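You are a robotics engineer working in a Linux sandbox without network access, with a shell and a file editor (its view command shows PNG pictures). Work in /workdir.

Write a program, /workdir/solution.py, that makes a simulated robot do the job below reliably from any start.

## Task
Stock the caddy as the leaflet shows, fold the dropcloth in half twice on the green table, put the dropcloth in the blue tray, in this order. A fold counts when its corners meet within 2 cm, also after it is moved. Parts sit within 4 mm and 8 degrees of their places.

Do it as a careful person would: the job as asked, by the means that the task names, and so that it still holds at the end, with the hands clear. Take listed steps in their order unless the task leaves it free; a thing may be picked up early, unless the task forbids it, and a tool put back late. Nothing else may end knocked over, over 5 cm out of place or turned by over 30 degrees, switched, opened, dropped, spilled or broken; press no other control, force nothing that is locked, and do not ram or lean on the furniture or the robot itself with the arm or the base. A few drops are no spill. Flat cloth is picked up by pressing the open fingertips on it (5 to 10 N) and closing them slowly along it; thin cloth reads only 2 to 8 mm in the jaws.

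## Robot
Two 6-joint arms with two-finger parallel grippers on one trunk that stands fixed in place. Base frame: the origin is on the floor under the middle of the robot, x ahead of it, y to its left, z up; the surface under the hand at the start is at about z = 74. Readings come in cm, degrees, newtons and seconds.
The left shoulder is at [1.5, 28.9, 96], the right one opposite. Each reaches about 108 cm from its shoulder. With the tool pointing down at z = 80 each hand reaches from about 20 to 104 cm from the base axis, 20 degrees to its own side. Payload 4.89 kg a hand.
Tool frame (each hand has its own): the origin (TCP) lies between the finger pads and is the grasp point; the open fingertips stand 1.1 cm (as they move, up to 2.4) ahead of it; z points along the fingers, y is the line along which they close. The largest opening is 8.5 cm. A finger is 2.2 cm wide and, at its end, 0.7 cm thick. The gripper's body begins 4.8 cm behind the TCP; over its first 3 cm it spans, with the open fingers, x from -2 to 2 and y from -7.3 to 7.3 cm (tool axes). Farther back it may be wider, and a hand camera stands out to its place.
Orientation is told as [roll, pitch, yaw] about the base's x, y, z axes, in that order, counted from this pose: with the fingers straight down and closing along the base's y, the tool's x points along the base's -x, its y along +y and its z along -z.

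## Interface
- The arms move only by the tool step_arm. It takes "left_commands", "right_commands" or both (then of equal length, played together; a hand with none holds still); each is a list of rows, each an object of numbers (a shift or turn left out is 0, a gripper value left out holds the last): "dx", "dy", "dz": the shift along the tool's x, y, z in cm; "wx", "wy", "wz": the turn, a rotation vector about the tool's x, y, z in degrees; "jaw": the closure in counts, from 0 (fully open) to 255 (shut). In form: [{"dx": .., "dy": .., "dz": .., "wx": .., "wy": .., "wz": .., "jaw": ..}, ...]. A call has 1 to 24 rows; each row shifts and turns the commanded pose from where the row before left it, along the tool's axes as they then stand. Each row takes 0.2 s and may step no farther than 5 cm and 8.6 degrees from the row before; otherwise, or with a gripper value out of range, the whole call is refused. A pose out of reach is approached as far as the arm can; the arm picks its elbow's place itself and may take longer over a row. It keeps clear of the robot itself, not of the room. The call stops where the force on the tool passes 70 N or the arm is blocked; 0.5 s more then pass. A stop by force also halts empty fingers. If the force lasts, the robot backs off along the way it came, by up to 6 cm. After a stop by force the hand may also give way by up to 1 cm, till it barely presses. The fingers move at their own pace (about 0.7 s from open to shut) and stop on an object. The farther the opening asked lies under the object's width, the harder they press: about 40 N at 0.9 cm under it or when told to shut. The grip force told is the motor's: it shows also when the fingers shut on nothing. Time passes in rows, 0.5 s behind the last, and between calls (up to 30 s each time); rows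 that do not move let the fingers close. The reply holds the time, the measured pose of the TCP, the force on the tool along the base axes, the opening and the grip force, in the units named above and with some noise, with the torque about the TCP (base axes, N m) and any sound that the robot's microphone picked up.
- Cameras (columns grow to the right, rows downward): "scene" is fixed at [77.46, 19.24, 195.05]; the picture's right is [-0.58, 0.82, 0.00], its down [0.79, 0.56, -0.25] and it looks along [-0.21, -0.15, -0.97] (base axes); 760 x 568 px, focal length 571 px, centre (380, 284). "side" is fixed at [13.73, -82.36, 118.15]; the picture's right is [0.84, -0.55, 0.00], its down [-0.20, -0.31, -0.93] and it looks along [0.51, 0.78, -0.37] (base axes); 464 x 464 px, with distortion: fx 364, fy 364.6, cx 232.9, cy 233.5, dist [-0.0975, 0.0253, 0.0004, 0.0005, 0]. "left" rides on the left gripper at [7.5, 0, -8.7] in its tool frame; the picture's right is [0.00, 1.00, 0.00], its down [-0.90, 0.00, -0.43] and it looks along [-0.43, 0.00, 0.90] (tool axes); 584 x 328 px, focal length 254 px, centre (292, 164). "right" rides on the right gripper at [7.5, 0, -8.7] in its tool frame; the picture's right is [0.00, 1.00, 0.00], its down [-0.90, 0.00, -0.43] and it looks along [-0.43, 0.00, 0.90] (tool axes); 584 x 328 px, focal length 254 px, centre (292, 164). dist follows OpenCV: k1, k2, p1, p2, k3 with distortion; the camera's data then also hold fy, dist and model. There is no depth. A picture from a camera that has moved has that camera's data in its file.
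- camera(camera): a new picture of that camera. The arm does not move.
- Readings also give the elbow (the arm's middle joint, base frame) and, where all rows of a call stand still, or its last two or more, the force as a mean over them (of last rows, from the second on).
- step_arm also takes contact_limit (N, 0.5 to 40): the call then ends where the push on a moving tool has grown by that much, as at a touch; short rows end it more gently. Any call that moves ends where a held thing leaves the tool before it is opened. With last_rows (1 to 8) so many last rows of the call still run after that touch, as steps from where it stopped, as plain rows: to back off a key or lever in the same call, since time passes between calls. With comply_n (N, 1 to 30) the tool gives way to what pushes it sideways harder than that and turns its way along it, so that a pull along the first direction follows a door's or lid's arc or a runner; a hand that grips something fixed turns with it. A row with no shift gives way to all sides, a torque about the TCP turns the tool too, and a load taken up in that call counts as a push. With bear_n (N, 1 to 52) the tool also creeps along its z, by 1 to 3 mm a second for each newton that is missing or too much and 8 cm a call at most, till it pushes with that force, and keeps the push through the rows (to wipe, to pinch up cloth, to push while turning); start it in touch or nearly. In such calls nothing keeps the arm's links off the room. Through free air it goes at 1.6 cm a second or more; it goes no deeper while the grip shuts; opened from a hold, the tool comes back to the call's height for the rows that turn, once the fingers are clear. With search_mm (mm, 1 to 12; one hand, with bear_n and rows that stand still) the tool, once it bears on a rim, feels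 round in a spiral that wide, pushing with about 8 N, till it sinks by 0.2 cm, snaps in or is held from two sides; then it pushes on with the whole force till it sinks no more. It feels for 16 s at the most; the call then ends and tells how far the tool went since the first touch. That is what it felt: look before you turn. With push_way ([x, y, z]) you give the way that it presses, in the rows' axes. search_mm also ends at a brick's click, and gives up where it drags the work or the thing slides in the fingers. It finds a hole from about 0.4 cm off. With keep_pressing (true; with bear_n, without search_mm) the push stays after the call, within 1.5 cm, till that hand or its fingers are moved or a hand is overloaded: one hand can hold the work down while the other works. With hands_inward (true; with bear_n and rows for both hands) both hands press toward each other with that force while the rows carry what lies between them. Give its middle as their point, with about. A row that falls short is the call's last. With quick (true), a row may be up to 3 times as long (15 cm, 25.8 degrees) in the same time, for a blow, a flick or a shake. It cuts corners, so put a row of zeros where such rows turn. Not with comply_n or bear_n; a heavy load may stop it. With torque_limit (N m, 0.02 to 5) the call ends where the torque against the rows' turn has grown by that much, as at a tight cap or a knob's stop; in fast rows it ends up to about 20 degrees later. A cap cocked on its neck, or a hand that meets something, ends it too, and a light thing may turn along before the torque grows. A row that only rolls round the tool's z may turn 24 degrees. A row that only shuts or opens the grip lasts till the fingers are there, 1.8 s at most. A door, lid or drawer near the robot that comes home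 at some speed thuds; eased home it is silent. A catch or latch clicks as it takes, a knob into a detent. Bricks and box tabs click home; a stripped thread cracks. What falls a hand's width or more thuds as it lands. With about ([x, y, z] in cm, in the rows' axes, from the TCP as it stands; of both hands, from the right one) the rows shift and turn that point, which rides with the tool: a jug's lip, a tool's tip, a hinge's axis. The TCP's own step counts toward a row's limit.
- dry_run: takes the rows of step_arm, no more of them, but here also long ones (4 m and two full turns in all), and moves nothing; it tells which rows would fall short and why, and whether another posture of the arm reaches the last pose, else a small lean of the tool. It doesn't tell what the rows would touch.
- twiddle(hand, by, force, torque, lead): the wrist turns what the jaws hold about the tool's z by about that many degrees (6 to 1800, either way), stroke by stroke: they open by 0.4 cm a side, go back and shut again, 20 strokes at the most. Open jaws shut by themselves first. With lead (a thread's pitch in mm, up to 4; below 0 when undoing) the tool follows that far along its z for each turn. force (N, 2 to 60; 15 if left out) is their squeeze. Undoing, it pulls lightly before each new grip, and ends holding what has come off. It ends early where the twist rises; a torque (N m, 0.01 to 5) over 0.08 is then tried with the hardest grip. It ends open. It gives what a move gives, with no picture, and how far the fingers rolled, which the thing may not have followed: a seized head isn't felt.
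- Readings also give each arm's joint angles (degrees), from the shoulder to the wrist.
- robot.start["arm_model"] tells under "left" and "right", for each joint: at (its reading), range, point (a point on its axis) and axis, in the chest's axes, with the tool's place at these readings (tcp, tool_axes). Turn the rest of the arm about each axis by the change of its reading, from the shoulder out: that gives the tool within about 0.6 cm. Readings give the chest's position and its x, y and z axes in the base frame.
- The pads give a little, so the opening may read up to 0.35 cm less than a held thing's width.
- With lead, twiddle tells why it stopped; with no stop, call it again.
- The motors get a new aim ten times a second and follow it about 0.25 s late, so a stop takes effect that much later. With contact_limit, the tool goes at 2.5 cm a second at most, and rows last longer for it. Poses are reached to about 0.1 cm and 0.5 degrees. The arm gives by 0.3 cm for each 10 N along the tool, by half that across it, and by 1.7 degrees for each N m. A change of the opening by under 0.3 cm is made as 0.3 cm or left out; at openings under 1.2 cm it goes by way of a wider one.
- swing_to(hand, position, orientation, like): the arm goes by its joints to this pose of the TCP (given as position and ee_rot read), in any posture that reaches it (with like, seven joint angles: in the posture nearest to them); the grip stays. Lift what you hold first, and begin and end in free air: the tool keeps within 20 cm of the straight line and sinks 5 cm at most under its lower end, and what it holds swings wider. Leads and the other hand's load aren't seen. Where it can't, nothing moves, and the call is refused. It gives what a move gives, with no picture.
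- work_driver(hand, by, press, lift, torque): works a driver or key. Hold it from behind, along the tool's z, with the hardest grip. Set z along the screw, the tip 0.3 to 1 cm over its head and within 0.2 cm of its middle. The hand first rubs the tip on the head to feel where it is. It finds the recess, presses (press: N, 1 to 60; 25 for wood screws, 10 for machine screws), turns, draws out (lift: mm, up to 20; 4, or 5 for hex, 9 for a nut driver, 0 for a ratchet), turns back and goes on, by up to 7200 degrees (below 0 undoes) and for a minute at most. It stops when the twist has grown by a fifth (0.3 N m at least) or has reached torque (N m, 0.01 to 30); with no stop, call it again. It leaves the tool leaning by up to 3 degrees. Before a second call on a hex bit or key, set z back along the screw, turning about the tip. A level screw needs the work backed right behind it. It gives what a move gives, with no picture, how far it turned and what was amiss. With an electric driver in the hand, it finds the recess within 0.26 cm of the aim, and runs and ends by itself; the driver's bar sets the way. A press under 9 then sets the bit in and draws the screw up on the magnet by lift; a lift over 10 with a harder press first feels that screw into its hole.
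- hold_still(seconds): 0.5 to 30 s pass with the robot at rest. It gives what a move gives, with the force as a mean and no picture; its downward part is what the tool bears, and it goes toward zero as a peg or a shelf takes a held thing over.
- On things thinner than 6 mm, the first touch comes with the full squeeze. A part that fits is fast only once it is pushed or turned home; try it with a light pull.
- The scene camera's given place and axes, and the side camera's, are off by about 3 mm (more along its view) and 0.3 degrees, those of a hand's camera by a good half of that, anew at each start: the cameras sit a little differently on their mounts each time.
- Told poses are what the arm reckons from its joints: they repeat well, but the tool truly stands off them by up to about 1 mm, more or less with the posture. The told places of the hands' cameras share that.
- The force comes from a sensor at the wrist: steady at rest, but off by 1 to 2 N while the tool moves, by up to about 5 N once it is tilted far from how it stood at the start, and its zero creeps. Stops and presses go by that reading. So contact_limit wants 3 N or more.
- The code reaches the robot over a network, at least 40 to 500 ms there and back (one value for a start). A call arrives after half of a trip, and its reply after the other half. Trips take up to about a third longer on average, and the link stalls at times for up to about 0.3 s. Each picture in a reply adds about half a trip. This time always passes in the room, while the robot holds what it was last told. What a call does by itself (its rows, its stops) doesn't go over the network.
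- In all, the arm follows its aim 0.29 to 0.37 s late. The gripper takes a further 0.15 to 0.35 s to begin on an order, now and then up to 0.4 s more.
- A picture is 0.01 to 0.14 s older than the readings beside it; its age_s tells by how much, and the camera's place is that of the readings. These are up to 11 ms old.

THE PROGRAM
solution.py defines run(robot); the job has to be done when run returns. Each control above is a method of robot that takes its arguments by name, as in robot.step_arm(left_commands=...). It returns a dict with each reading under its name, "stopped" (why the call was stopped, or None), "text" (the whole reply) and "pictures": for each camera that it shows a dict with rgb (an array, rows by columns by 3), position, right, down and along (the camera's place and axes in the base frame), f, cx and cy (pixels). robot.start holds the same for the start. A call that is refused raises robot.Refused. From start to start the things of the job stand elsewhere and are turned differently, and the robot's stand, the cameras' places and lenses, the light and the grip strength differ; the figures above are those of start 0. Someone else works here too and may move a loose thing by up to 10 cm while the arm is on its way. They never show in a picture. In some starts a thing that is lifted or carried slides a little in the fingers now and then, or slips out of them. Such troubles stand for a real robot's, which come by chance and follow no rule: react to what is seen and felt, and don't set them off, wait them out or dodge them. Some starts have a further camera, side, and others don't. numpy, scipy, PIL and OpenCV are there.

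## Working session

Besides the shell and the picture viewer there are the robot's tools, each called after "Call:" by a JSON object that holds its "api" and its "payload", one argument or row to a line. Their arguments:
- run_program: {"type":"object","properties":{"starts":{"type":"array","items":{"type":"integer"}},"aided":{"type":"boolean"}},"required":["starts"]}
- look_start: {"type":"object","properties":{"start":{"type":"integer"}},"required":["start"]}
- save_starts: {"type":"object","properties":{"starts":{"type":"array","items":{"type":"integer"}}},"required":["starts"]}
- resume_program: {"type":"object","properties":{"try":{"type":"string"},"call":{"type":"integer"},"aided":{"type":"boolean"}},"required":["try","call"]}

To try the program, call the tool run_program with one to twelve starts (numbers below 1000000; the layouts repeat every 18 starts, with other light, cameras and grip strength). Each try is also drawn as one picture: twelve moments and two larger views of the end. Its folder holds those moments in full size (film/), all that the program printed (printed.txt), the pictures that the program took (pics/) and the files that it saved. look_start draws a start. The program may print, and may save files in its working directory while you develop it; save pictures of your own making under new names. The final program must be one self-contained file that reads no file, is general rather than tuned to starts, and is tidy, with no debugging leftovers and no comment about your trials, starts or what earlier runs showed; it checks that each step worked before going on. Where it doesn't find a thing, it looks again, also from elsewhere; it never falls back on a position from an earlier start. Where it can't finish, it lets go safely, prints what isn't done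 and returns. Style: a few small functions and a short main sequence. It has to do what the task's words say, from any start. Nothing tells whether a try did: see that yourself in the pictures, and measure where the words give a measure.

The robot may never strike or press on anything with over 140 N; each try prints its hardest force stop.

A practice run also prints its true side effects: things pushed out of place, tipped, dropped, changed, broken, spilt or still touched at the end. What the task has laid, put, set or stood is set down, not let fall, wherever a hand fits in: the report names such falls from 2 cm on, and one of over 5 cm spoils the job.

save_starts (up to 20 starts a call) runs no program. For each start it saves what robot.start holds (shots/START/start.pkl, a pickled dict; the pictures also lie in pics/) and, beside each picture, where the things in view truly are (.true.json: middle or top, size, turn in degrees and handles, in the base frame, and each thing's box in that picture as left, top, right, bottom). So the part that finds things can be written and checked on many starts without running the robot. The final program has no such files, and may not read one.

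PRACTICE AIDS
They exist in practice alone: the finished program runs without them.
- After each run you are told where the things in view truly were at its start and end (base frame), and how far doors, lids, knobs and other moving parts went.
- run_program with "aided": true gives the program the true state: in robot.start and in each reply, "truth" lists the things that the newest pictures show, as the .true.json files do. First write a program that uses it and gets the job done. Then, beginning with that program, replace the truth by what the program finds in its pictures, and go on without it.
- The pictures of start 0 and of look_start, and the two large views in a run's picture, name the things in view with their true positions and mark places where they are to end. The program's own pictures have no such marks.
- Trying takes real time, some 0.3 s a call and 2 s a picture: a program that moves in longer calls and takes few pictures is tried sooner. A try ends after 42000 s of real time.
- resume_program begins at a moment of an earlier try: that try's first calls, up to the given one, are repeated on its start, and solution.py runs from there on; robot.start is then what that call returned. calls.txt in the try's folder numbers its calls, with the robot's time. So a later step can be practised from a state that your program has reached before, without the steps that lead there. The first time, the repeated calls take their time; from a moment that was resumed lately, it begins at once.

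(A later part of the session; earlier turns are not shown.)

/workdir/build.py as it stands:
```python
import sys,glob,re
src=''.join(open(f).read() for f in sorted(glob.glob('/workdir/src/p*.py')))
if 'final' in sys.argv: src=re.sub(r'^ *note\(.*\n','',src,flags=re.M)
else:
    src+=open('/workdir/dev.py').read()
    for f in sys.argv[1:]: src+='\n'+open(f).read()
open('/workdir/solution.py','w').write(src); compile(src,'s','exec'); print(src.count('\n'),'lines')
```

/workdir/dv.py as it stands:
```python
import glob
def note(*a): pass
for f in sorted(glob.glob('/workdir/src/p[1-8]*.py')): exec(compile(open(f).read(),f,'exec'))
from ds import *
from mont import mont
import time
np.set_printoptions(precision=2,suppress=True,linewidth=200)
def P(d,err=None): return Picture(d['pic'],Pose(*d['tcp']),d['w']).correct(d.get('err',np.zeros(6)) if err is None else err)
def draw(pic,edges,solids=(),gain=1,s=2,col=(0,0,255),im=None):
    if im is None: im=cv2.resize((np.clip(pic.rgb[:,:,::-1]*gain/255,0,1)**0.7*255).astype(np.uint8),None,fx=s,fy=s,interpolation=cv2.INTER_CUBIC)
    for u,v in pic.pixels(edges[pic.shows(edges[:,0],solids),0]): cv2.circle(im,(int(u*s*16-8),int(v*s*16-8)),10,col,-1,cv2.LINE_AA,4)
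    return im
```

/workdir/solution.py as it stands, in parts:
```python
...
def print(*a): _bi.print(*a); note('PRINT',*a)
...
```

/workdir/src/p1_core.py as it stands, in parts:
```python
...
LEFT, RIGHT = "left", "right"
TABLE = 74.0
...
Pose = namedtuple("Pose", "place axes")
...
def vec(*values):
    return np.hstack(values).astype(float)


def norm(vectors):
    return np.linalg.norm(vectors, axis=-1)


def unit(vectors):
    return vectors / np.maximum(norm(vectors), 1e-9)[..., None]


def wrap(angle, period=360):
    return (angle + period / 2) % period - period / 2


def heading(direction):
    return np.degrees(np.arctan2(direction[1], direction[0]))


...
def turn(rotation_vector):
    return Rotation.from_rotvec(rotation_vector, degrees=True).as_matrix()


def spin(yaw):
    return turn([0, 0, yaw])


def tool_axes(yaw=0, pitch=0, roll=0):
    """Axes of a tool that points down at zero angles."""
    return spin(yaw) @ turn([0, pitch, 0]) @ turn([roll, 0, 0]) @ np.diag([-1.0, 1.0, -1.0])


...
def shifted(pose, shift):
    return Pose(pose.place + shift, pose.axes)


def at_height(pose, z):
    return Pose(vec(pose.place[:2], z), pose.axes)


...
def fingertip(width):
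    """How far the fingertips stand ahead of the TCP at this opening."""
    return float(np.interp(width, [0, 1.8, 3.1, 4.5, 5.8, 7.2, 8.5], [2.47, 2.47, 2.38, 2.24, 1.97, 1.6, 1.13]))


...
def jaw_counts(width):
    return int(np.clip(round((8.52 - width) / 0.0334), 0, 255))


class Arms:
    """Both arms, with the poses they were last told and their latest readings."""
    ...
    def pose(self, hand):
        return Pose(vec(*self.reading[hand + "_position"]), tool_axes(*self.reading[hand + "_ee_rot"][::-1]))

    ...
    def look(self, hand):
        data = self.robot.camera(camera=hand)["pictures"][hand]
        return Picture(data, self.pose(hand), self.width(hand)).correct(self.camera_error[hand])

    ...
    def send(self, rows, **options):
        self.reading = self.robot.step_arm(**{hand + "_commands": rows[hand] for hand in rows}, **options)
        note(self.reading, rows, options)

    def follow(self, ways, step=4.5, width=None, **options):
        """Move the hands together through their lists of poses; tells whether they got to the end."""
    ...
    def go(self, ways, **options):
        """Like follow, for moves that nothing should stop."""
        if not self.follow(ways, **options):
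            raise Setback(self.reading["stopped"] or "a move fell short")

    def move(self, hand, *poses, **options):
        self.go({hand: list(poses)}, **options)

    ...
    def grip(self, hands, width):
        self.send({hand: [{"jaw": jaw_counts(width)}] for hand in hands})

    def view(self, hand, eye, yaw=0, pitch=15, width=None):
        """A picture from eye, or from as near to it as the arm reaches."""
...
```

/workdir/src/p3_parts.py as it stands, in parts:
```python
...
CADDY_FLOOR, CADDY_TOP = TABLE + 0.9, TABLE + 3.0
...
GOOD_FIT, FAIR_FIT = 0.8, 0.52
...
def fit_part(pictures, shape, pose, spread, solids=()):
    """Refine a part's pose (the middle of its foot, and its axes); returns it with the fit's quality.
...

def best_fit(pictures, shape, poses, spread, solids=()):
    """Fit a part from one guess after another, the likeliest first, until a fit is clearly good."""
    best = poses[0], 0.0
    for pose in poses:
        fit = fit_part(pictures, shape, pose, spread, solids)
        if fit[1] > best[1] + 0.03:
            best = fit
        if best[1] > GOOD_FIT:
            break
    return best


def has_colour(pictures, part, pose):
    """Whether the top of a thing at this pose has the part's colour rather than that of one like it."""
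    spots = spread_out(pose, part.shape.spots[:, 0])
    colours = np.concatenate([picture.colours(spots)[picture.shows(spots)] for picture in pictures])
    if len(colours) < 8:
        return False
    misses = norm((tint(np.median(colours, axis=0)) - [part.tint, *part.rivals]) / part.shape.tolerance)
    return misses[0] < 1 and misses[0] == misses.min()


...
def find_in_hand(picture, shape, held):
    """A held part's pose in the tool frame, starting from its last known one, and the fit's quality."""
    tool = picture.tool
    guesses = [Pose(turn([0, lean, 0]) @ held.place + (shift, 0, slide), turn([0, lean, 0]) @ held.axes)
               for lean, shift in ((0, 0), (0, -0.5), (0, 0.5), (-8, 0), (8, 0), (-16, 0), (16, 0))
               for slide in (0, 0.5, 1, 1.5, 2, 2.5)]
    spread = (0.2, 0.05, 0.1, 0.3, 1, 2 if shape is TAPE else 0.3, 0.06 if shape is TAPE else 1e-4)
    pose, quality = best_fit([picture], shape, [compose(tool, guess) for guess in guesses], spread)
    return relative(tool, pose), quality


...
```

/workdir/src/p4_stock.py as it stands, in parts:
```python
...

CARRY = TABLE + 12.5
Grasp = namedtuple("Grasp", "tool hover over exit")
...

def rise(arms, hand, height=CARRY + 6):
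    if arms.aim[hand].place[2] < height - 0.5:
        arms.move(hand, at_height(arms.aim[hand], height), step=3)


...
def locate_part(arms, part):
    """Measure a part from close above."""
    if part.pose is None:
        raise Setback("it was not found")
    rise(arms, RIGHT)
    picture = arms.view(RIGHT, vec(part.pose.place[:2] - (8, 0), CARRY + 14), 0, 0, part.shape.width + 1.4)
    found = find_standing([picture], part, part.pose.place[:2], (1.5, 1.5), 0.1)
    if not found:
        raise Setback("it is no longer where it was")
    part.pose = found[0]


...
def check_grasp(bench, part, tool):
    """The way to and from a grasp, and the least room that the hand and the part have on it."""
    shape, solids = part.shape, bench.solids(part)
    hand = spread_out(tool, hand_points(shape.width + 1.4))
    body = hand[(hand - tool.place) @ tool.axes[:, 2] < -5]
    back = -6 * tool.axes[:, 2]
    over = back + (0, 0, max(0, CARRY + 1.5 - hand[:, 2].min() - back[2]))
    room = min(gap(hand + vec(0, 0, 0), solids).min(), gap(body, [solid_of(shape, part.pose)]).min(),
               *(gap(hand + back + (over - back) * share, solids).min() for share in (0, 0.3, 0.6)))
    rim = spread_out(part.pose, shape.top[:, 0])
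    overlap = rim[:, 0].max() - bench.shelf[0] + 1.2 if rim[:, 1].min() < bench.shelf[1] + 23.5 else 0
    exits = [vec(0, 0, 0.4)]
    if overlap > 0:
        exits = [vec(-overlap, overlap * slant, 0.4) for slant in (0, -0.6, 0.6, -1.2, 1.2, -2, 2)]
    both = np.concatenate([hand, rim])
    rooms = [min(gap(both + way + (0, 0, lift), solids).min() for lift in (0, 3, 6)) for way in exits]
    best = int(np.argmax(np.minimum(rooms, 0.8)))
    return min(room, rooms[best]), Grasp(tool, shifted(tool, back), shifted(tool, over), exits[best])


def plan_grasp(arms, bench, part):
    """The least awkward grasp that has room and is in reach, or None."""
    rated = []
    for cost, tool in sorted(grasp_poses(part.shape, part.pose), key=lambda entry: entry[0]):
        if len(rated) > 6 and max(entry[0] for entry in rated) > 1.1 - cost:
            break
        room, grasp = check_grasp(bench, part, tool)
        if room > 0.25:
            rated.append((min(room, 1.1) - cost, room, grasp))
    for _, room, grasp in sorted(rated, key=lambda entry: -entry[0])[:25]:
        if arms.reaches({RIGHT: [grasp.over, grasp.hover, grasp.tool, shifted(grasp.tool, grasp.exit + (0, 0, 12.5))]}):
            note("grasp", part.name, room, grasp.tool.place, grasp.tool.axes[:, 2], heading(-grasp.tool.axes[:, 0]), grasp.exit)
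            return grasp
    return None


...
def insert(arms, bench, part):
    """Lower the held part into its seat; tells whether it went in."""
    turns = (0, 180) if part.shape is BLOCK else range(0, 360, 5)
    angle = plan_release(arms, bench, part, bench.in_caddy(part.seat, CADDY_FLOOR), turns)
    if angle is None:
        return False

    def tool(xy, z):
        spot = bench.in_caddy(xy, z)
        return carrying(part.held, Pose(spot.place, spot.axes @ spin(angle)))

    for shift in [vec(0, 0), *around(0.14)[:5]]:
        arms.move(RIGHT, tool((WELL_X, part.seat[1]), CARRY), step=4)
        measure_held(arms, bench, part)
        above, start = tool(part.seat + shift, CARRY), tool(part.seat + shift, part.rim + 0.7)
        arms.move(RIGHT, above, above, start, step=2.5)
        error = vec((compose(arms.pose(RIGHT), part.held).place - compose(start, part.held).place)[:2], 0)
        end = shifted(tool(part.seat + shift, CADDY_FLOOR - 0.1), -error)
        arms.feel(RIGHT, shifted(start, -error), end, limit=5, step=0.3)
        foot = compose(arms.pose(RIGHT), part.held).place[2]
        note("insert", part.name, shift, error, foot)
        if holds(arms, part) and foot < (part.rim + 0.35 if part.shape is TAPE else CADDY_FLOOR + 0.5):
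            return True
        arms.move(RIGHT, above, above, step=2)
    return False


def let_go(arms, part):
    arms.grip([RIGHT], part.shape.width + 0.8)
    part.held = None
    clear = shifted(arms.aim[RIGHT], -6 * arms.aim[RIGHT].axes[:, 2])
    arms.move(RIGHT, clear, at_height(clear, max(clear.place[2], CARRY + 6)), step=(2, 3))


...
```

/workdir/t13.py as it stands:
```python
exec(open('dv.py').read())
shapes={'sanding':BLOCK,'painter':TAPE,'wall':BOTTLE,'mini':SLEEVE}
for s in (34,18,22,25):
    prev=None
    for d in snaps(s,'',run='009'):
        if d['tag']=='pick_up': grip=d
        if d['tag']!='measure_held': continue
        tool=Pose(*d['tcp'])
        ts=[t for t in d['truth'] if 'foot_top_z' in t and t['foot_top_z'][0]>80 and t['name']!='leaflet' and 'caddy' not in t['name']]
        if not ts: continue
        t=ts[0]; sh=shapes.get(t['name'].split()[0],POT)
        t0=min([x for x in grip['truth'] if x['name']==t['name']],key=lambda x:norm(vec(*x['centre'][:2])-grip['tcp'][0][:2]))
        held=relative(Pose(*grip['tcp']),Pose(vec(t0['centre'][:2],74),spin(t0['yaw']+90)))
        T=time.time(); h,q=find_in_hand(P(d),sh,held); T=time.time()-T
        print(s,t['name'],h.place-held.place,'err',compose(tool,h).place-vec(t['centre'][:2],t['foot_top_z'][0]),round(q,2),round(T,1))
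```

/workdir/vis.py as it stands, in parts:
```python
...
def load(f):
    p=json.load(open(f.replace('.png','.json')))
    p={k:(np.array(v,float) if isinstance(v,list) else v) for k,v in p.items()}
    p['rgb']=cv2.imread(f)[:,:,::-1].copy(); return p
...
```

```bash
cd /workdir; python3 - <<'E'
s=open('src/p3_parts.py').read()
old=s[s.index("def best_fit"):s.index("def has_colour")]
new='''def best_fit(pictures, shape, poses, spread, solids=()):
    """Fit a part from the first guess and, unless that fit is clearly good, from all the others too."""
    best = fit_part(pictures, shape, poses[0], spread, solids)
    if best[1] > GOOD_FIT:
        return best
    other = max((fit_part(pictures, shape, pose, spread, solids) for pose in poses[1:]), key=lambda fit: fit[1])
    return other if other[1] > best[1] + 0.04 else best


'''
s=s.replace(old,new)
s=s.replace("spread = (0.2, 0.05, 0.1, 0.3, 1,","spread = (0.2, 0.05, 0.15, 0.3, 1,")
open('src/p3_parts.py','w').write(s)
s=open('src/p4_stock.py').read()
s=s.replace("CARRY = TABLE + 12.5","CARRY = TABLE + 14")
s=s.replace("grasp.exit + (0, 0, 12.5)","grasp.exit + (0, 0, CARRY - TABLE)")
s=s.replace("CADDY_FLOOR - 0.1), -error)","CADDY_FLOOR - 0.7), -error)")
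s=s.replace("else CADDY_FLOOR + 0.5)","else CADDY_FLOOR + 0.8)")
s=s.replace("def rise(arms, hand, height=CARRY + 6)","def rise(arms, hand, height=CARRY + 4.5)")
s=s.replace("CARRY + 14), 0, 0,","TABLE + 26.5), 0, 0,")
s=s.replace("max(clear.place[2], CARRY + 6)","max(clear.place[2], CARRY + 4.5)")
s=s.replace("CARRY + 1.5 - hand[:, 2].min()","CARRY - hand[:, 2].min()")
open('src/p4_stock.py','w').write(s)
E
python3 t13.py | head -12; ls runs/005_start9 runs/005_start9/pics | head -60 | tr '\n' ' '; cat base.py
```

```text
34 sanding block [-0.13  0.09  2.35] err [ 0.05  0.02 -0.17] 0.98 0.8
34 sanding block [-0.11  0.06  2.36] err [-0.01 -0.01 -0.18] 0.98 0.8
34 sanding block [0.06 0.03 2.27] err [-0.19  0.04 -0.07] 0.91 0.7
34 sanding block [-0.08  0.05  2.47] err [-0.09  0.01 -0.08] 0.94 0.8
34 sanding block [0.08 0.04 2.38] err [-0.29 -0.01 -0.02] 0.95 0.7
34 painter tape roll [ 0.2 -0.   0. ] err [-0.12  0.05  0.04] 0.98 0.0
34 wall filler bottle [-0.06  0.1   0.07] err [-0.05 -0.02  0.03] 0.79 0.9
34 mini roller sleeve [0.04 0.01 0.01] err [-0.13  0.04  0.03] 0.87 0.0
34 mini roller sleeve [ 0.04  0.08 -0.01] err [-0.06 -0.04 -0.01] 0.86 0.0
18 sanding block [0.07 0.14 0.05] err [-0.11 -0.02 -0.03] 0.97 0.0
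18 painter tape roll [0.08 0.01 0.02] err [-0.02  0.04  0.07] 0.92 0.0
18 wall filler bottle [0.04 0.14 0.08] err [ 0.04 -0.01 -0.06] 0.8 0.9
runs/005_start9: calls.txt film film.png pics printed.txt solution.py  runs/005_start9/pics: 000_left.json 000_left.png 000_right.json 000_right.png 000_scene.json 000_scene.png 000_side.json 000_side.png 001_scene.json 001_scene.png 006_scene.json 006_scene.png 007_side.json 007_side.png 009_scene.json 009_scene.png 011_right.json 011_right.png 021_scene.json 021_scene.png 022_side.json 022_side.png 026_scene.json 026_scene.png 028_right.json 028_right.png 034_scene.json 034_scene.png 035_side.json 035_side.png 038_scene.json 038_scene.png 039_left.json 039_left.png 040_right.json 040_right.png 042_left.json 042_left.png 043_right.json 043_right.png 046_scene.json 046_scene.png 047_side.json 047_side.png import numpy as np, cv2, time, json
from scipy.spatial.transform import Rotation as Rot
np.set_printoptions(precision=2,suppress=True,linewidth=160)
LOG=open('log.txt','w',buffering=1)
def log(*a): print(*a,file=LOG)
R0=np.diag([-1.,1.,-1.])
def tool_axes(rpy): return Rot.from_euler('xyz',rpy,degrees=True).as_matrix()@R0
def down(yaw,pitch=0,roll=0): return tool_axes([roll,pitch,yaw])
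def angle(A,B): return np.degrees(Rot.from_matrix(A.T@B).magnitude())
def row_to(p,R,p1,R1):
    d=R.T@(p1-p); w=np.degrees(Rot.from_matrix(R.T@R1).as_rotvec())
    return dict(zip(('dx','dy','dz','wx','wy','wz'),map(float,(*d,*w))))
def lerp(a,b,t):
    return a[0]+(b[0]-a[0])*t, a[1]@Rot.from_rotvec(Rot.from_matrix(a[1].T@b[1]).as_rotvec()*t).as_matrix()
def tip(w): return float(np.interp(w,[0,1.84,3.12,4.52,5.84,7.24,8.52],[2.48,2.47,2.38,2.24,1.97,1.6,1.13]))
def counts(w): return int(np.clip(round((8.52-w)/0.0334),0,255))
def V(*a): return np.array(a,float)
def unit(v): v=np.array(v,float); return v/np.linalg.norm(v)
def yaw_for(u,near=0):
    y=np.degrees(np.arctan2(-u[0],u[1])); return (y-near+90)%180-90+near
class Bot:
    def __init__(s,robot):
        s.r=robot; s.last=robot.start
        if 'left_position' not in s.last: s.last=robot.hold_still(seconds=0.5)
        s.cmd={h:s.pose(h) for h in('left','right')}; s.t0=time.time()
    def pose(s,h): return np.array(s.last[h+'_position'],float),tool_axes(s.last[h+'_ee_rot'])
    def log(s,h,tag=''):
        L=s.last; log(tag,h[0],'cmd',s.cmd[h][0],'at',L[h+'_position'],L[h+'_ee_rot'],'F',L[h+'_ft_force'],'w',L[h+'_grip_width'],L[h+'_grip_force'],'t',L['time_s'],round(time.time()-s.t0),(L['stopped'] or '')[:90])
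    def path(s,ways,step=4.0,tag='',sync=True,**kw):
        P={h:[s.cmd[h]] for h in ways}; J={h:{} for h in ways}
        for i in range(len(next(iter(ways.values())))):
            G={h:(np.array(w[i][0],float),P[h][-1][1] if w[i][1] is None else w[i][1]) for h,w in ways.items()}
            st=step[i] if isinstance(step,(list,tuple)) else step
            n=max(1,*[int(np.ceil(max(np.linalg.norm(g[0]-P[h][-1][0])/st,angle(P[h][-1][1],g[1])/8)-1e-6)) for h,g in G.items()])
            for h,g in G.items():
                if len(ways[h][i])>2: J[h][len(P[h])-1]=int(ways[h][i][2])
                a=P[h][-1]; P[h]+=[lerp(a,g,k/n) for k in range(1,n+1)]
        n=len(next(iter(P.values())))-1
        for i in range(0,n,24):
            a={}
            for h in P:
                rows=[row_to(*(s.cmd[h] if k==i else P[h][k]),*P[h][k+1]) for k in range(i,min(n,i+24))]
                for k,j in J[h].items():
                    if i<=k<i+24: rows[k-i]['jaw']=j
                a[h+'_commands']=rows; s.cmd[h]=P[h][min(n,i+24)]
            s.last=s.r.step_arm(**a,**kw)
            bad=bool(s.last['stopped'])
            for h in P:
                p,R=s.pose(h); e=np.linalg.norm(p-s.cmd[h][0])
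                if e>1.5: log('SHORT',h,s.cmd[h][0],p,s.last['text'].split('chest axes')[-1][-200:]); bad=True
                free=np.linalg.norm(s.last[h+'_ft_force'])<2.5
                if s.last['stopped'] or e>1.5 or (sync and free and (e>0.2 or angle(R,s.cmd[h][1])>0.8)): s.cmd[h]=(p,R)
            if bad: break
        for h in P: s.log(h,tag)
        return s.last
    def move(s,h,p,R=None,jaw=None,**kw): return s.path({h:[(p,R) if jaw is None else (p,R,jaw)]},**kw)
    def by(s,h,d,**kw): return s.move(h,s.cmd[h][0]+np.array(d,float),**kw)
    def rows(s,h,rows,tag='',**kw):
        s.last=s.r.step_arm(**{h+'_commands':rows},**kw)
        if kw: s.cmd[h]=s.pose(h)
        s.log(h,tag); return s.last
    def jaw(s,h,j): return s.rows(h,[{'jaw':int(j)}],'jaw%d'%j)
    def cam(s,c):
        if c=='side' and c not in s.r.start['pictures']: return
        r=s.r.camera(camera=c); s.cr=r; return r['pictures'][c]
    def cloth(s,c='scene',tag=''):
        s.cam(c)
        for t in s.cr.get('truth',[]):
            if t['name']=='dropcloth': log('CLOTH',tag,t['own_corners'],t['lies_open'],t['top_z']); return np.array(t['own_corners'])
def table_of(robot):
    for t in robot.start['truth']:
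        if t['name']=='green table': return t['top'][:2]
```

View /workdir/runs/005_start9/film.png

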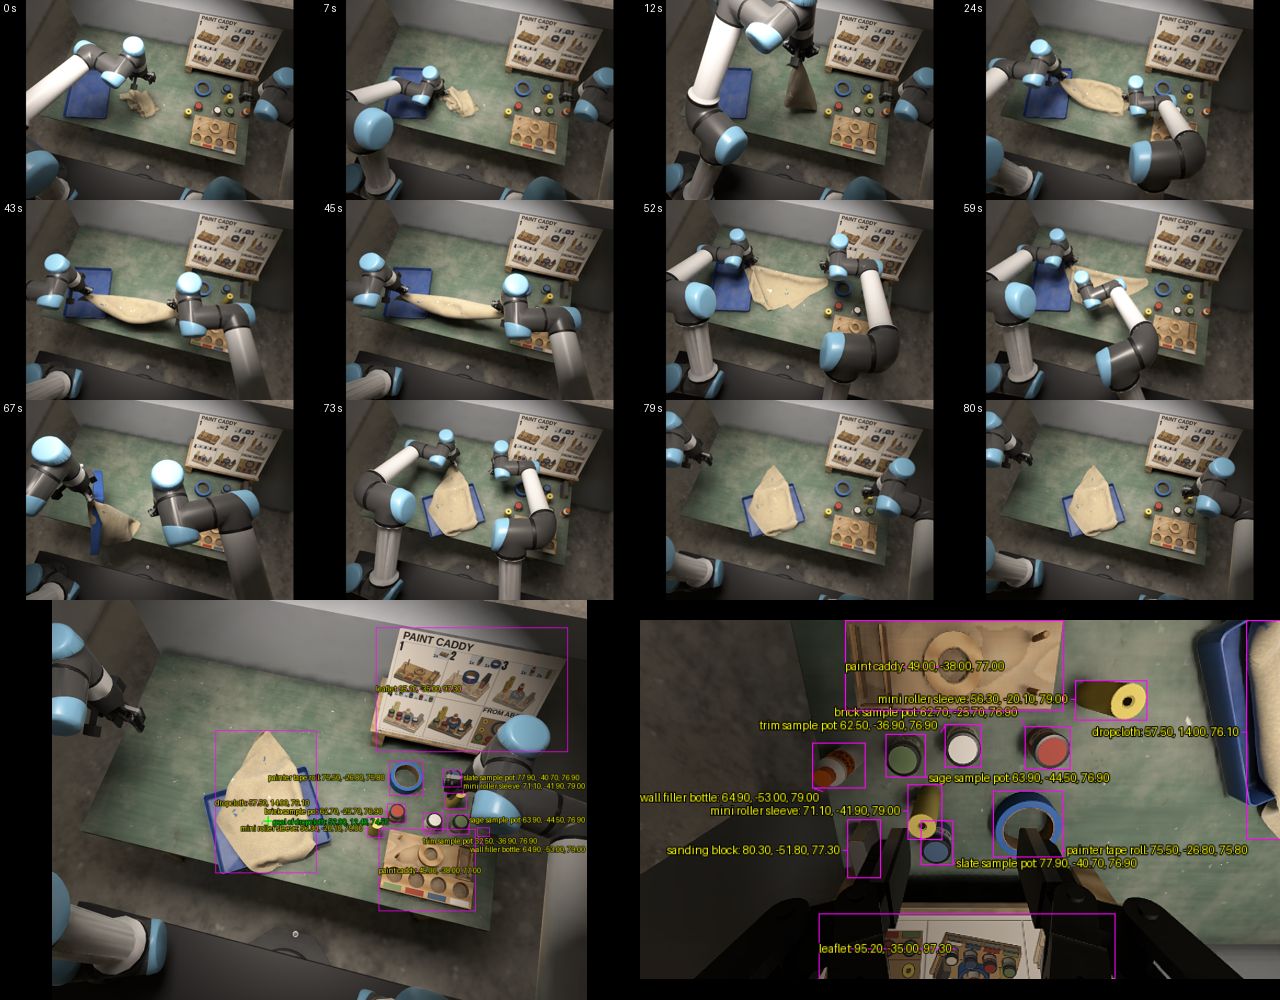

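```bash
cd /workdir; sed -n '/^def table_of/,$p' runs/005_start9/solution.py; grep -E "CLOTH|pinch|stretch|shut" runs/005_start12/printed.txt | cut -c1-200 | head -50; python3 -c "
import pickle
L=pickle.load(open('layouts.pkl','rb'))
import numpy as np
for k,(c,T) in sorted(L.items()):
    tr=[t for t in T if t['name']=='blue tray'][0]; cl=[t for t in T if t['name']=='dropcloth'][0]
    tx,ty=c[0]+21.5,c[1]+43
    p=tr.get('top',tr.get('centre'))
    print(k,tx,ty,'tray',round(p[0]-tx,1),round(p[1]-ty,1),tr['yaw'],'corners',(np.array(cl['own_corners'])-(tx,ty,74)).round(0).astype(int).tolist())
print(cl,tr)
"
```

```text
def table_of(robot):
    for t in robot.start['truth']:
        if t['name']=='green table': return t['top'][:2]
def run(robot):
    b=Bot(robot); tx,ty=table_of(robot); L,R='left','right'
    c=b.cloth()
    u=unit((c[1]-c[3])[:2])
    pinch(b,{L:(c[3,:2]+1.7*u,down(yaw_for(u)))})
    p=b.cmd[L][0]
    b.path({L:[(p+V(0,0,8),None),(V(tx-10,ty-2,110),down(0)),(V(tx-10,ty-10,135),None)]},step=[2,4.5,4.5],tag='lift')
    b.cloth(tag='hang'); b.cam('side')
    b.path({L:[(V(tx-10,ty-10,129),None),(V(tx-10,ty+24,101),None)]},step=3,tag='kite')
    c=b.cloth(tag='kite')
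    u=V(0,1)
    b.move(R,V(*(c[1,:2]+1.7*u),90),down(0)); b.cam(R)
    pinch(b,{R:(c[1,:2]+1.7*u,down(0))})
    p=b.cmd[R][0]; x=tx-22; yc=ty+3
    b.path({R:[(p+V(0,0,6),None),(V(x,yc-21,108),None)],L:[(b.cmd[L][0],None),(V(x,yc+21,108),None)]},step=[2,4],tag='diag')
    for sep in (45,47,49):
        b.path({R:[(V(x,yc-sep/2,108),None)],L:[(V(x,yc+sep/2,108),None)]},tag='sep%d'%sep)
    b.cloth(tag='diag'); b.cam('side')
    sep=48
    b.path({R:[(V(x,yc-sep/2,102),None),(V(x+30,yc-sep/2,78),None)],L:[(V(x,yc+sep/2,102),None),(V(x+30,yc+sep/2,83),None)]},step=3,tag='lay')
    p=b.cmd[R][0]
    b.path({R:[(p,None,counts(4)),(p+V(0,0,12),None)]},tag='rel')
    c=b.cloth(tag='tri')
    u=V(1,0)
    b.move(R,V(*(c[0,:2]+1.7*u),90),down(90)); b.cam(R)
    pinch(b,{R:(c[0,:2]+1.7*u,down(90))})
    p=b.cmd[R][0]; x=tx-28; yc=ty+1; sep=29
    b.path({R:[(p+V(0,0,6),None),(V(tx-18,yc-sep/2+2,104),down(45)),(V(x,yc-sep/2,122),down(45))],L:[(b.cmd[L][0]+V(0,-2,3),None),(V(tx-14,yc+sep/2-2,104),down(-45)),(V(x,yc+sep/2,122),down(-45))]},step=[2,4,4],tag='edge')
    b.cloth(tag='edge'); b.cam('side')
    b.path({R:[(V(x,yc-sep/2,114),None),(V(x+38,yc-sep/2,79),None),(V(x+42,yc-sep/2,77),None)],L:[(V(x,yc+sep/2,114),None),(V(x+38,yc+sep/2,79),None),(V(x+42,yc+sep/2,77),None)]},step=3,tag='flat')
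    b.cloth(tag='held flat'); b.cam(L); b.cam(R)
    b.path({h:[(b.cmd[h][0],None,counts(5)),(b.cmd[h][0]+V(0,0,12),None)] for h in (L,R)},tag='rel')
    b.cam(L); b.cam(R)
    b.path({L:[(V(tx-10,ty+42,105),down(0))],R:[(V(tx-10,ty-42,105),down(0))]})
    c=b.cloth(tag='flat'); print(np.linalg.norm(c-np.roll(c,1,0),axis=1)); b.cam('side')
CLOTH  [[55.5, -0.4, 74.1], [64.1, -16.4, 75.8], [62.9, 1.3, 80.8], [59.6, 11.7, 74.1]] 0.19 82.1
shut l cmd [59.87 10.02 76.4 ] at [59.96, 9.96, 76.64] [-0.3, 0.0, 9.1] F [0.7, -1.1, 7.5] w 0.15 33.0 t 7.2 78 
CLOTH hang [[61.1, -13.1, 83.8], [64.9, -17.1, 74.1], [69.8, -2.5, 75.3], [67.2, -5.8, 114.5]] 0.12 117.2
CLOTH kite [[68.3, -3.8, 75.9], [64.8, -17.1, 74.1], [69.1, 0.7, 74.4], [65.7, 24.8, 78.7]] 0.29 83.0
shut r cmd [ 64.8 -15.4  76.4] at [64.89, -15.32, 76.72] [0.4, -0.1, 0.2] F [0.0, 1.9, 6.7] w 0.07 32.9 t 25.5 284 
CLOTH diag [[48.4, 19.5, 74.1], [60.1, 10.7, 75.2], [65.7, 11.4, 75.4], [54.9, 26.6, 104.5]] 0.2 107.6
CLOTH tri [[51.8, 19.8, 74.8], [62.7, 10.7, 74.1], [68.4, 11.6, 74.5], [83.2, 24.6, 77.4]] 0.27 82.9
shut r cmd [53.5 19.8 76.4] at [53.64, 19.91, 76.78] [-0.1, 0.1, 90.1] F [1.7, 0.0, 8.6] w 0.37 33.4 t 49.4 568 
CLOTH edge [[46.0, -17.2, 119.1], [43.6, -14.8, 91.2], [44.9, -4.1, 82.8], [44.6, 11.2, 115.6]] 0.11 122.2
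CLOTH held flat [[87.4, -16.7, 75.4], [60.0, -16.2, 74.3], [52.4, -3.1, 74.2], [82.1, 10.8, 74.1]] 0.5 78.3
CLOTH flat [[87.2, -16.5, 76.1], [60.0, -16.2, 74.3], [52.4, -3.1, 74.2], [83.6, 8.1, 74.1]] 0.52 78.3
0 65.5 15.0 tray -5.8 36.0 -72.0 corners [[-6, 7, 0], [-3, -11, 2], [0, 5, 7], [3, 17, 0]]
1 75.5 20.0 tray -0.8 46.7 -86.0 corners [[-19, 4, 0], [-8, -10, 3], [-16, 0, 7], [-18, 16, 0]]
2 55.5 20.0 tray -4.5 38.6 -110.0 corners [[-18, 4, 0], [-18, -13, 2], [-12, 2, 8], [-9, 14, 0]]
3 60.5 10.0 tray -2.7 33.5 -95.0 corners [[-21, 3, 0], [-10, -10, 3], [-19, 0, 7], [-20, 14, 0]]
4 60.5 15.0 tray -8.2 38.8 -92.0 corners [[-10, 1, 0], [-9, -14, 0], [-9, -1, 7], [-5, 12, 0]]
5 60.5 5.0 tray -12.3 44.1 -101.0 corners [[-15, 6, 0], [-2, -6, 3], [-10, 10, 8], [-13, 19, 0]]
6 75.5 10.0 tray -2.8 38.2 -84.0 corners [[-16, -1, 0], [-9, -18, 2], [-12, -2, 8], [-9, 11, 0]]
7 60.5 10.0 tray -12.1 39.4 -73.0 corners [[-15, 3, 0], [-13, -13, 4], [-12, 4, 7], [-7, 15, 0]]
8 70.5 10.0 tray -7.0 42.2 -113.0 corners [[-12, 2, 0], [0, -12, 2], [-5, 0, 8], [-9, 15, 0]]
9 70.5 5.0 tray -14.1 37.5 -79.0 corners [[-17, 10, 0], [-14, -8, 2], [-10, 9, 7], [-10, 19, 0]]
10 75.5 5.0 tray -13.1 34.1 -73.0 corners [[-18, 1, 0], [-9, -14, 3], [-17, -4, 6], [-17, 12, 0]]
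11 65.5 10.0 tray -2.2 39.6 -89.0 corners [[-15, 7, 0], [-1, -5, 2], [-10, 11, 6], [-14, 21, 0]]
12 75.5 -5.0 tray -14.0 41.6 -90.0 corners [[-20, 5, 0], [-11, -11, 2], [-13, 6, 7], [-16, 17, 0]]
13 60.5 -5.0 tray -5.1 39.7 -87.0 corners [[-19, 0, 0], [-10, -15, 3], [-18, -1, 6], [-17, 13, 0]]
14 70.5 10.0 tray -8.9 44.1 -95.0 corners [[-20, -2, 0], [-13, -14, 0], [-12, 6, 6], [-17, 12, 0]]
15 60.5 -5.0 tray -2.0 40.7 -111.0 corners [[-13, 2, 0], [-2, -12, 3], [-3, 5, 7], [-9, 15, 0]]
16 65.5 5.0 tray -2.5 40.2 -84.0 corners [[-13, 8, 0], [-5, -9, 2], [-6, 8, 6], [-4, 19, 0]]
17 65.5 10.0 tray 0.0 43.4 -88.0 corners [[-14, -3, 0], [-6, -16, 2], [-4, 0, 8], [-12, 10, 0]]
{'name': 'dropcloth', 'centre': [56.8, 5.4, 76.2], 'corners': [[52.0, -2.7, 74.1], [61.2, -6.3, 75.6], [66.7, 8.2, 76.0], [53.0, 20.1, 74.1]], 'top_z': 81.5, 'own_corners': [[51.3, 7.4, 74.1], [59.5, -6.2, 75.8], [61.0, 9.8, 81.5], [53.0, 20.1, 74.1]], 'lies_open': 0.17, 'box': [137, 73, 315, 184]} {'name': 'blue tray', 'top': [65.5, 53.4, 74.4], 'size': [24.3, 32.3], 'yaw': -88.0}
```

```bash
cd /workdir; grep -n -A14 '^def pinch' runs/005_start9/solution.py; grep -vE "^SHORT" runs/005_start16/printed.txt | cut -c1-170 | head -48
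```

```text
85:def pinch(b,targets,w=4.0,press=0.1,n=8,hover=84):
86-    # targets: hand -> (xy, R)
87-    b.path({h:[(V(*p,hover),R,counts(w)),(V(*p,74+tip(w)+1.2),R),(V(*p,74+tip(w)-press),R),(V(*p,74+tip(w)-press),R)] for h,(p,R) in targets.items()},step=[4.5,3,0.5,1],tag='down')
88-    ws=np.linspace(w,0,n+1)[1:]
89-    b.path({h:[(V(*p,74+tip(x)-press+0.002*k),R,counts(x)) for k,x in enumerate(ws)]+[(V(*p,74+tip(0)-press+0.02),R,255)] for h,(p,R) in targets.items()},tag='shut')
90-def table_of(robot):
91-    for t in robot.start['truth']:
92-        if t['name']=='green table': return t['top'][:2]
93-def run(robot):
94-    b=Bot(robot); tx,ty=table_of(robot); L,R='left','right'
95-    c=b.cloth()
96-    u=unit((c[1]-c[3])[:2])
97-    pinch(b,{L:(c[3,:2]+1.7*u,down(yaw_for(u)))})
98-    p=b.cmd[L][0]
99-    b.path({L:[(p+V(0,0,8),None),(V(tx-10,ty-2,110),down(0)),(V(tx-10,ty-10,135),None)]},step=[2,4.5,4.5],tag='lift')
CLOTH  [[52.7, 13.0, 74.1], [60.1, -3.6, 75.5], [59.4, 13.4, 79.8], [61.6, 23.8, 74.1]] 0.18 81.9
down l cmd [61.51 22.1  76.19] at [61.55, 22.11, 76.46] [-0.4, 0.1, -2.9] F [-1.8, 0.2, 6.4] w 4.05 0.2 t 4.2 22 
shut l cmd [61.51 22.1  76.4 ] at [61.62, 22.05, 76.64] [-0.1, -0.1, -3.0] F [-0.9, -0.5, 5.7] w 0.13 26.8 t 9.2 82 
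lift l cmd [ 55.5  -5.  135. ] at [55.47, -3.75, 131.36] [-0.2, -0.1, -0.1] F [-1.5, -0.6, -0.2] w 0.13 26.7 t 14.2 138 
CLOTH hang [[48.5, -5.1, 94.1], [51.3, -6.0, 76.8], [51.9, 5.2, 91.9], [49.1, 2.8, 121.4]] 0.12 129.3
kite l cmd [ 55.5  29.  101. ] at [55.57, 30.27, 97.22] [-0.3, -0.2, -0.2] F [-0.5, -0.3, 0.2] w 0.13 27.2 t 19.5 193 
CLOTH kite [[51.0, 10.4, 74.1], [51.2, -9.6, 74.5], [54.9, 16.9, 74.1], [48.6, 35.3, 86.5]] 0.33 95.2
 r cmd [51.2 -7.9 90. ] at [51.22, -7.84, 89.97] [-0.2, 0.0, 0.0] F [-0.1, 0.1, 0.1] w 8.53 0.1 t 22.7 227 
down r cmd [51.2  -7.9  76.19] at [51.24, -7.84, 76.41] [0.2, 0.1, 0.0] F [-0.8, -0.4, 5.4] w 4.07 0.9 t 26.0 259 
shut r cmd [51.2 -7.9 76.4] at [51.26, -7.8, 76.58] [0.3, -0.2, 0.2] F [-0.9, 0.8, 5.1] w 0.28 8.5 t 34.8 359 
diag r cmd [ 43.5 -13.  108. ] at [43.5, -13.0, 107.99] [0.2, -0.3, 0.1] F [0.7, 0.5, -0.7] w 0.28 8.6 t 37.9 393 
diag l cmd [ 43.5  29.  108. ] at [43.52, 30.25, 104.18] [-0.2, -0.2, -0.1] F [0.1, -0.5, 0.0] w 0.13 27.1 t 37.9 393 
sep45 r cmd [ 43.5 -14.5 108. ] at [43.49, -14.46, 107.96] [0.2, -0.2, 0.1] F [0.1, 0.7, -0.3] w 0.28 8.3 t 39.1 405 
sep45 l cmd [ 43.5  30.5 108. ] at [43.58, 31.72, 104.16] [-0.3, -0.2, -0.1] F [-0.4, -0.2, 0.0] w 0.13 26.5 t 39.1 405 
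sep47 r cmd [ 43.5 -15.5 108. ] at [43.49, -15.49, 108.02] [0.2, -0.2, 0.1] F [0.2, 0.6, -0.2] w 0.28 8.5 t 40.2 417 
sep47 l cmd [ 43.5  31.5 108. ] at [43.55, 32.7, 104.19] [-0.3, -0.2, -0.1] F [0.2, -0.6, -0.3] w 0.13 26.9 t 40.2 417 
sep49 r cmd [ 43.5 -16.5 108. ] at [43.48, -16.44, 108.04] [0.2, -0.2, 0.1] F [0.1, 1.2, -0.7] w 0.28 8.6 t 41.4 430 
sep49 l cmd [ 43.5  32.5 108. ] at [43.55, 33.73, 104.16] [-0.3, -0.2, -0.1] F [0.0, -0.9, 0.0] w 0.13 26.5 t 41.4 430 
CLOTH diag [[43.2, 16.0, 74.1], [43.4, -16.5, 106.6], [44.9, 2.4, 80.7], [35.2, 38.1, 93.9]] 0.26 106.6
lay r cmd [ 73.5 -16.   78. ] at [73.57, -15.85, 80.16] [0.6, -0.1, 0.3] F [-11.4, 1.6, 45.0] w 0.28 9.0 t 46.5 479 
lay l cmd [73.5 32.  83. ] at [73.56, 33.19, 80.38] [-0.1, -0.2, -0.1] F [-7.8, -0.5, 22.7] w 0.13 26.6 t 46.5 479 
rel r cmd [ 73.5 -16.   90. ] at [73.55, -15.97, 89.97] [0.0, 0.0, -0.1] F [0.6, 0.0, -0.6] w 4.0 0.0 t 51.2 535 
CLOTH tri [[39.2, 18.1, 74.1], [75.0, -14.3, 78.7], [53.9, 2.8, 74.1], [63.1, 39.0, 74.7]] 0.63 78.7
 r cmd [40.9 18.1 90. ] at [40.97, 18.18, 89.94] [-0.4, 0.1, 90.1] F [0.2, 0.2, -0.2] w 3.96 0.0 t 55.0 579 
down r cmd [40.9  18.1  76.19] at [40.98, 18.18, 76.4] [-0.4, 0.0, 90.0] F [0.1, -0.7, 5.8] w 4.0 0.3 t 58.2 616 
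shut r cmd [40.9 18.1 76.4] at [41.07, 18.19, 76.6] [-0.2, 0.0, 89.9] F [1.7, -0.9, 5.3] w 0.2 26.6 t 63.0 674 
edge r cmd [ 37.5  -8.5 122. ] at [37.61, -8.45, 121.95] [0.1, -0.1, 45.1] F [0.6, 0.6, -0.7] w 0.2 26.6 t 68.6 733 
edge l cmd [ 37.5  20.5 122. ] at [37.52, 21.79, 118.19] [-0.1, -0.2, -45.0] F [-0.4, 0.3, -0.4] w 0.08 26.4 t 68.6 733 
CLOTH edge [[37.5, -8.5, 119.5], [38.8, -3.3, 74.6], [44.4, 26.4, 78.1], [33.3, 20.4, 106.1]] 0.1 120.6
flat r cmd [76.33 -8.47 78.9 ] at [76.33, -8.47, 78.9] [-0.2, -0.2, 44.9] F [-5.7, 5.6, 2.4] w 0.2 27.1 t 74.9 797 stopped in row 23 (right hand): the force on the tool p
flat l cmd [76.7  21.61 76.56] at [76.7, 21.61, 76.56] [0.1, 0.0, -45.0] F [1.6, 0.6, 6.9] w 0.08 27.2 t 74.9 797 stopped in row 23 (right hand): the force on the tool pa
CLOTH held flat [[76.2, -8.5, 76.3], [40.6, 0.2, 74.5], [55.4, 20.8, 74.1], [65.6, 21.7, 74.9]] 0.61 78.4
rel l cmd [76.7  21.61 88.56] at [76.35, 21.61, 88.46] [0.0, -0.2, -45.0] F [-0.6, 0.4, 0.4] w 5.0 0.1 t 79.7 836 
rel r cmd [76.33 -8.47 90.9 ] at [76.42, -8.51, 90.81] [0.2, -0.1, 45.0] F [0.5, 0.1, -0.4] w 5.08 0.1 t 79.7 836 
 l cmd [ 55.5  47.  105. ] at [55.21, 47.0, 104.8] [-0.1, 0.1, 0.1] F [-0.8, 0.3, -0.1] w 5.0 0.0 t 83.5 846 
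 r cmd [ 55.5 -37.  105. ] at [55.74, -37.1, 105.04] [0.2, 0.4, 0.3] F [-0.1, 0.2, -0.7] w 5.08 0.0 t 83.5 846 
CLOTH flat [[77.8, -8.6, 77.9], [40.6, 0.2, 74.5], [55.4, 20.8, 74.1], [65.6, 21.6, 74.6]] 0.63 78.4
[32.74 38.38 25.37 10.24]
```

```bash
cd /workdir
cat > xc.py <<'E'
SHOULDERS = {LEFT: vec(1.5, 28.9), RIGHT: vec(1.5, -28.9)}
SIDE = {LEFT: 1, RIGHT: -1}
OTHER = {LEFT: RIGHT, RIGHT: LEFT}
def begin(robot):
    if 'left_position' not in robot.start: robot.start=robot.hold_still(seconds=0.5)
    arms=Arms(robot); return arms
def truth(arms,tag=''):
    r=arms.robot.camera(camera='scene'); T=r['truth']
    for t in T:
        if t['name']=='green table': arms.mid=vec(*t['top'][:2])
        if t['name']=='paint caddy' and not hasattr(arms,'mid'): arms.mid=vec(*t['centre'][:2])+(21.5,43)
        if t['name']=='blue tray': arms.tray=t
    for t in T:
        if t['name']=='dropcloth':
            c=np.array(t['own_corners']); note('CLOTH',tag,c.tolist(),t['lies_open'],t['top_z'],'sides',norm(c-np.roll(c,-1,0)),{k:v for k,v in t.items() if k not in('name','centre','corners','own_corners','lies_open','top_z','box')}); return c
def leaning(axes, direction, angle):
    return spin(direction) @ turn([0, -angle, 0]) @ spin(-direction) @ axes
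def reaching(hand, place, yaw, lean):
    return Pose(place, leaning(tool_axes(yaw), heading(place[:2] - SHOULDERS[hand]), lean))
def yaw_of(axes): return wrap(heading(axes[:, 1]) - 90)
def yaw_along(u, near=0): return near+wrap(heading(u) - 90 - near, 180)
def pinch(arms, spots, opening=4.0, force=8, hover=10, snap=False, steps=5):
    """spots: hand -> (xy, axes)"""
    def at(h,z):
        xy,axes=spots[h]; return Pose(vec(xy,TABLE+z+1.1*np.hypot(*axes[:2,2]))-axes[:,2]*fingertip(opening),axes)
    arms.go({h:[at_height(at(h,hover),max(arms.aim[h].place[2],TABLE+hover+2)),at(h,hover)] for h in spots},width=opening)
    if snap:
        for h in spots: arms.look(h)
    arms.go({h:[at(h,2.5),at(h,0.5)] for h in spots},step=(3,1))
    rows=[{}]*4+[{'jaw':jaw_counts(w),'dx':0.002} for w in np.linspace(opening,0,steps+1)[1:] for _ in range(2)]+[{'jaw':255}]
    arms.send({h:rows for h in spots},bear_n=force)
    for h in spots: arms.aim[h]=shifted(arms.pose(h),0.3*arms.pose(h).axes[:,2])
def up(arms,hands,dz,**k): arms.go({h:[shifted(arms.aim[h],(0,0,dz))] for h in hands},**k)
def release(arms,hands,width=4.0,dz=10):
    arms.grip(hands,width); up(arms,hands,dz,step=3)
def park(arms,hand,width=None):
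    arms.move(hand,at_height(arms.aim[hand],max(arms.aim[hand].place[2],100)),Pose(vec(arms.mid[0]-15,arms.mid[1]+SIDE[hand]*36,112),tool_axes()),width=width)
def hang_and_trail(arms,hand):
    x,y=arms.mid+(-12,-4); s=SIDE[hand]; yaw=yaw_of(arms.aim[hand].axes)
    arms.move(hand,shifted(arms.aim[hand],(0,0,6)),reaching(hand,vec(x,y,112),yaw/2,20),reaching(hand,vec(x,y-s*14,133),0,45),step=(2,4.5,4.5))
    truth(arms,'hang')
    arms.move(hand,reaching(hand,vec(x,y+s*20,99),0,30),step=3.5)
def stretch(arms,centre,axes,seps,limit=3):
    poses=lambda sep:{h:[Pose(centre+(0,SIDE[h]*sep/2,0),axes[h])] for h in SIDE}
    arms.go(poses(seps[0]))
    arms.follow(poses(seps[1]),step=0.45,contact_limit=limit)
    sep=norm(arms.pose(LEFT).place-arms.pose(RIGHT).place); note('SEP',sep); return sep
E
cat > x1.py <<'E'
def run(robot):
    arms=begin(robot); c=truth(arms,'start'); tx,ty=arms.mid; L,R=LEFT,RIGHT
    arms.view(R,vec(tx-8,ty+2,TABLE+45),0,15,1.5)
    park(arms,R)
    u=unit((c[1]-c[3])[:2])
    pinch(arms,{L:(c[3,:2]+2.0*u,tool_axes(yaw_along(u)))},snap=True,hover=12)
    holder=L
    for attempt in range(3):
        hang_and_trail(arms,holder); free=OTHER[holder]
        c=truth(arms,'kite'); k=np.argmin(c[:,1]*SIDE[holder])
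        arms.view(free,vec(tx-10,ty-4-SIDE[holder]*12,TABLE+35),0,15,1.5)
        u=vec(0,SIDE[holder])
        pinch(arms,{free:(c[k,:2]+2.0*u,tool_axes(0))},snap=True)
        up(arms,[free],5,step=2); arms.look(free)
        held=norm(c-arms.pose(holder).place).min(); note('holder is from its corner',held)
        if held<5: break
        arms.move(holder,Pose(vec(arms.aim[holder].place[:2]-(0,SIDE[holder]*6),88),arms.aim[holder].axes))
        arms.grip([holder],4); park(arms,holder); holder=free
    A={h:tool_axes() for h in SIDE}
    yc=ty-3
    arms.go({h:[Pose(vec(tx-18,yc+SIDE[h]*20,102),A[h])] for h in SIDE})
    sep=stretch(arms,vec(tx-24,yc,107),A,(42,56))-1
    truth(arms,'diag')
    arms.go({h:[Pose(vec(tx-24,yc+SIDE[h]*sep/2,104),A[h]),Pose(vec(tx+3,yc+SIDE[h]*sep/2,78.5 if h==R else 84),A[h])] for h in SIDE},step=3)
    release(arms,[R],dz=14)
    c=truth(arms,'triangle')
    arms.view(R,vec(tx-14,ty-4,TABLE+36),0,15,1.5)
    a=norm(c-arms.pose(L).place).argmin(); k=min(((a+1)%4,(a-1)%4),key=lambda k:c[k,1])
    u=unit(unit((c[(k+1)%4]-c[k])[:2])+unit((c[k-1]-c[k])[:2]))
    pinch(arms,{R:(c[k,:2]+2.0*u,tool_axes(yaw_along(u,60)))},snap=True)
    yc=ty-5
    arms.go({R:[shifted(arms.aim[R],(0,0,5)),Pose(vec(tx-20,yc-14,100),tool_axes(45))],L:[shifted(arms.aim[L],(-1,-1,3)),Pose(vec(tx-14,yc+16,100),tool_axes(-20))]},step=(2,4))
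    A={R:tool_axes(45),L:tool_axes(-45)}
    sep=stretch(arms,vec(tx-29,yc,116),A,(28,43))-0.7
    truth(arms,'edge')
    arms.go({h:[Pose(vec(tx-29,yc+SIDE[h]*sep/2,110),A[h]),Pose(vec(tx+3,yc+SIDE[h]*sep/2,79.5),A[h]),Pose(vec(tx+6,yc+SIDE[h]*sep/2,77.5),A[h])] for h in SIDE},step=3)
    truth(arms,'held flat'); arms.look(L); arms.look(R)
    release(arms,[L,R],dz=12); arms.look(L); arms.look(R)
    park(arms,L,1.5)
    arms.view(R,vec(tx-6,ty-5,TABLE+50),0,15,1.5)
    park(arms,R)
    truth(arms,'flat')
E
python3 build.py xc.py x1.py; tail -3 runs/009_start18/calls.txt
```

```text
1059 lines
262 265.7 s dry_run
263 267.5 s step_arm
264 267.6 s camera
```

Call:
{"api": "resume_program", "payload": {
  "try": "009_start18",
  "call": 264,
  "aided": true
}}

```text
start 18: the program crashed; ended at 335 s after 52 calls; force stops 0; side effects: tk cloth is still touched; picture: runs/010_start18/film.png
truly, at the start (base frame, cm): sage sample pot middle [59.9, -31.9, 76.9], turned -70.0 degrees; brick sample pot middle [48.3, -10.2, 76.9], turned 37.0 degrees; slate sample pot middle [58.0, -43.5, 76.9], turned -97.0 degrees; trim sample pot middle [60.4, -16.9, 76.9], turned -137.0 degrees; mini roller sleeve middle [73.2, -24.8, 79.0], turned -162.0 degrees; mini roller sleeve middle [66.7, -29.7, 79.0], turned 116.0 degrees; painter tape roll middle [73.8, -6.6, 75.8], turned 66.0 degrees; wall filler bottle middle [74.0, -31.1, 79.0], turned -97.0 degrees; sanding block middle [69.6, -43.8, 77.3], turned -82.0 degrees; dropcloth middle [63.3, 17.7, 76.4], its own corners [[59.6, 22.5, 74.1], [62.1, 4.3, 76.0], [65.2, 19.8, 81.4], [68.7, 32.1, 74.1]], 18% lying open; blue tray top [59.7, 51.0, 74.4], turned -71.0 degrees; leaflet middle [90.2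, -25.0, 97.3], turned -90.0 degrees; paint caddy middle [44.0, -28.0, 77.0], turned -90.0 degrees
truly, at the end (base frame, cm): sage sample pot middle [39.4, -18.4, 77.8], turned -70.0 degrees; brick sample pot middle [39.4, -24.9, 77.8], turned 134.0 degrees; slate sample pot middle [39.4, -31.2, 77.8], turned -137.0 degrees; trim sample pot middle [39.4, -37.6, 77.8], turned -176.0 degrees; mini roller sleeve middle [50.8, -18.2, 79.9], turned -163.0 degrees; mini roller sleeve middle [45.0, -18.1, 79.9], turned 115.0 degrees; painter tape roll middle [48.1, -27.9, 76.7], turned 28.0 degrees; wall filler bottle middle [47.9, -28.0, 79.9], turned -66.0 degrees; sanding block middle [47.8, -38.1, 78.2], turned -90.0 degrees; dropcloth middle [51.7, 31.3, 77.5], its own corners [[48.9, 30.3, 75.9], [58.5, 14.9, 74.3], [41.9, 32.6, 74.1], [68.7, 39.8, 81.3]], 25% lying open; blue tray top [59.7, 51.0, 74.4], turned -71.0 degrees; blue tray middle [59.7, 51.0, 76.0], turned -71.0 degrees
Traceback (most recent call last):
  File "solution.py", line 1047, in run
    pinch(arms,{R:(c[k,:2]+2.0*u,tool_axes(yaw_along(u,60)))},snap=True)
    ~~~~~^^^^^^^^^^^^^^^^^^^^^^^^^^^^^^^^^^^^^^^^^^^^^^^^^^^^^^^^^^^^^^^
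  File "solution.py", line 995, in pinch
    arms.go({h:[at_height(at(h,hover),max(arms.aim[h].place[2],TABLE+hover+2)),at(h,hover)] for h in spots},width=opening)
    ~~~~~~~^^^^^^^^^^^^^^^^^^^^^^^^^^^^^^^^^^^^^^^^^^^^^^^^^^^^^^^^^^^^^^^^^^^^^^^^^^^^^^^^^^^^^^^^^^^^^^^^^^^^^^^^^^^^^^^
  File "solution.py", line 239, in go
    if not self.follow(ways, **options):
           ~~~~~~~~~~~^^^^^^^^^^^^^^^^^
  File "solution.py", line 212, in follow
    raise Setback("a pose is out of reach")
<run_path>.Setback: a pose is out of reach
```

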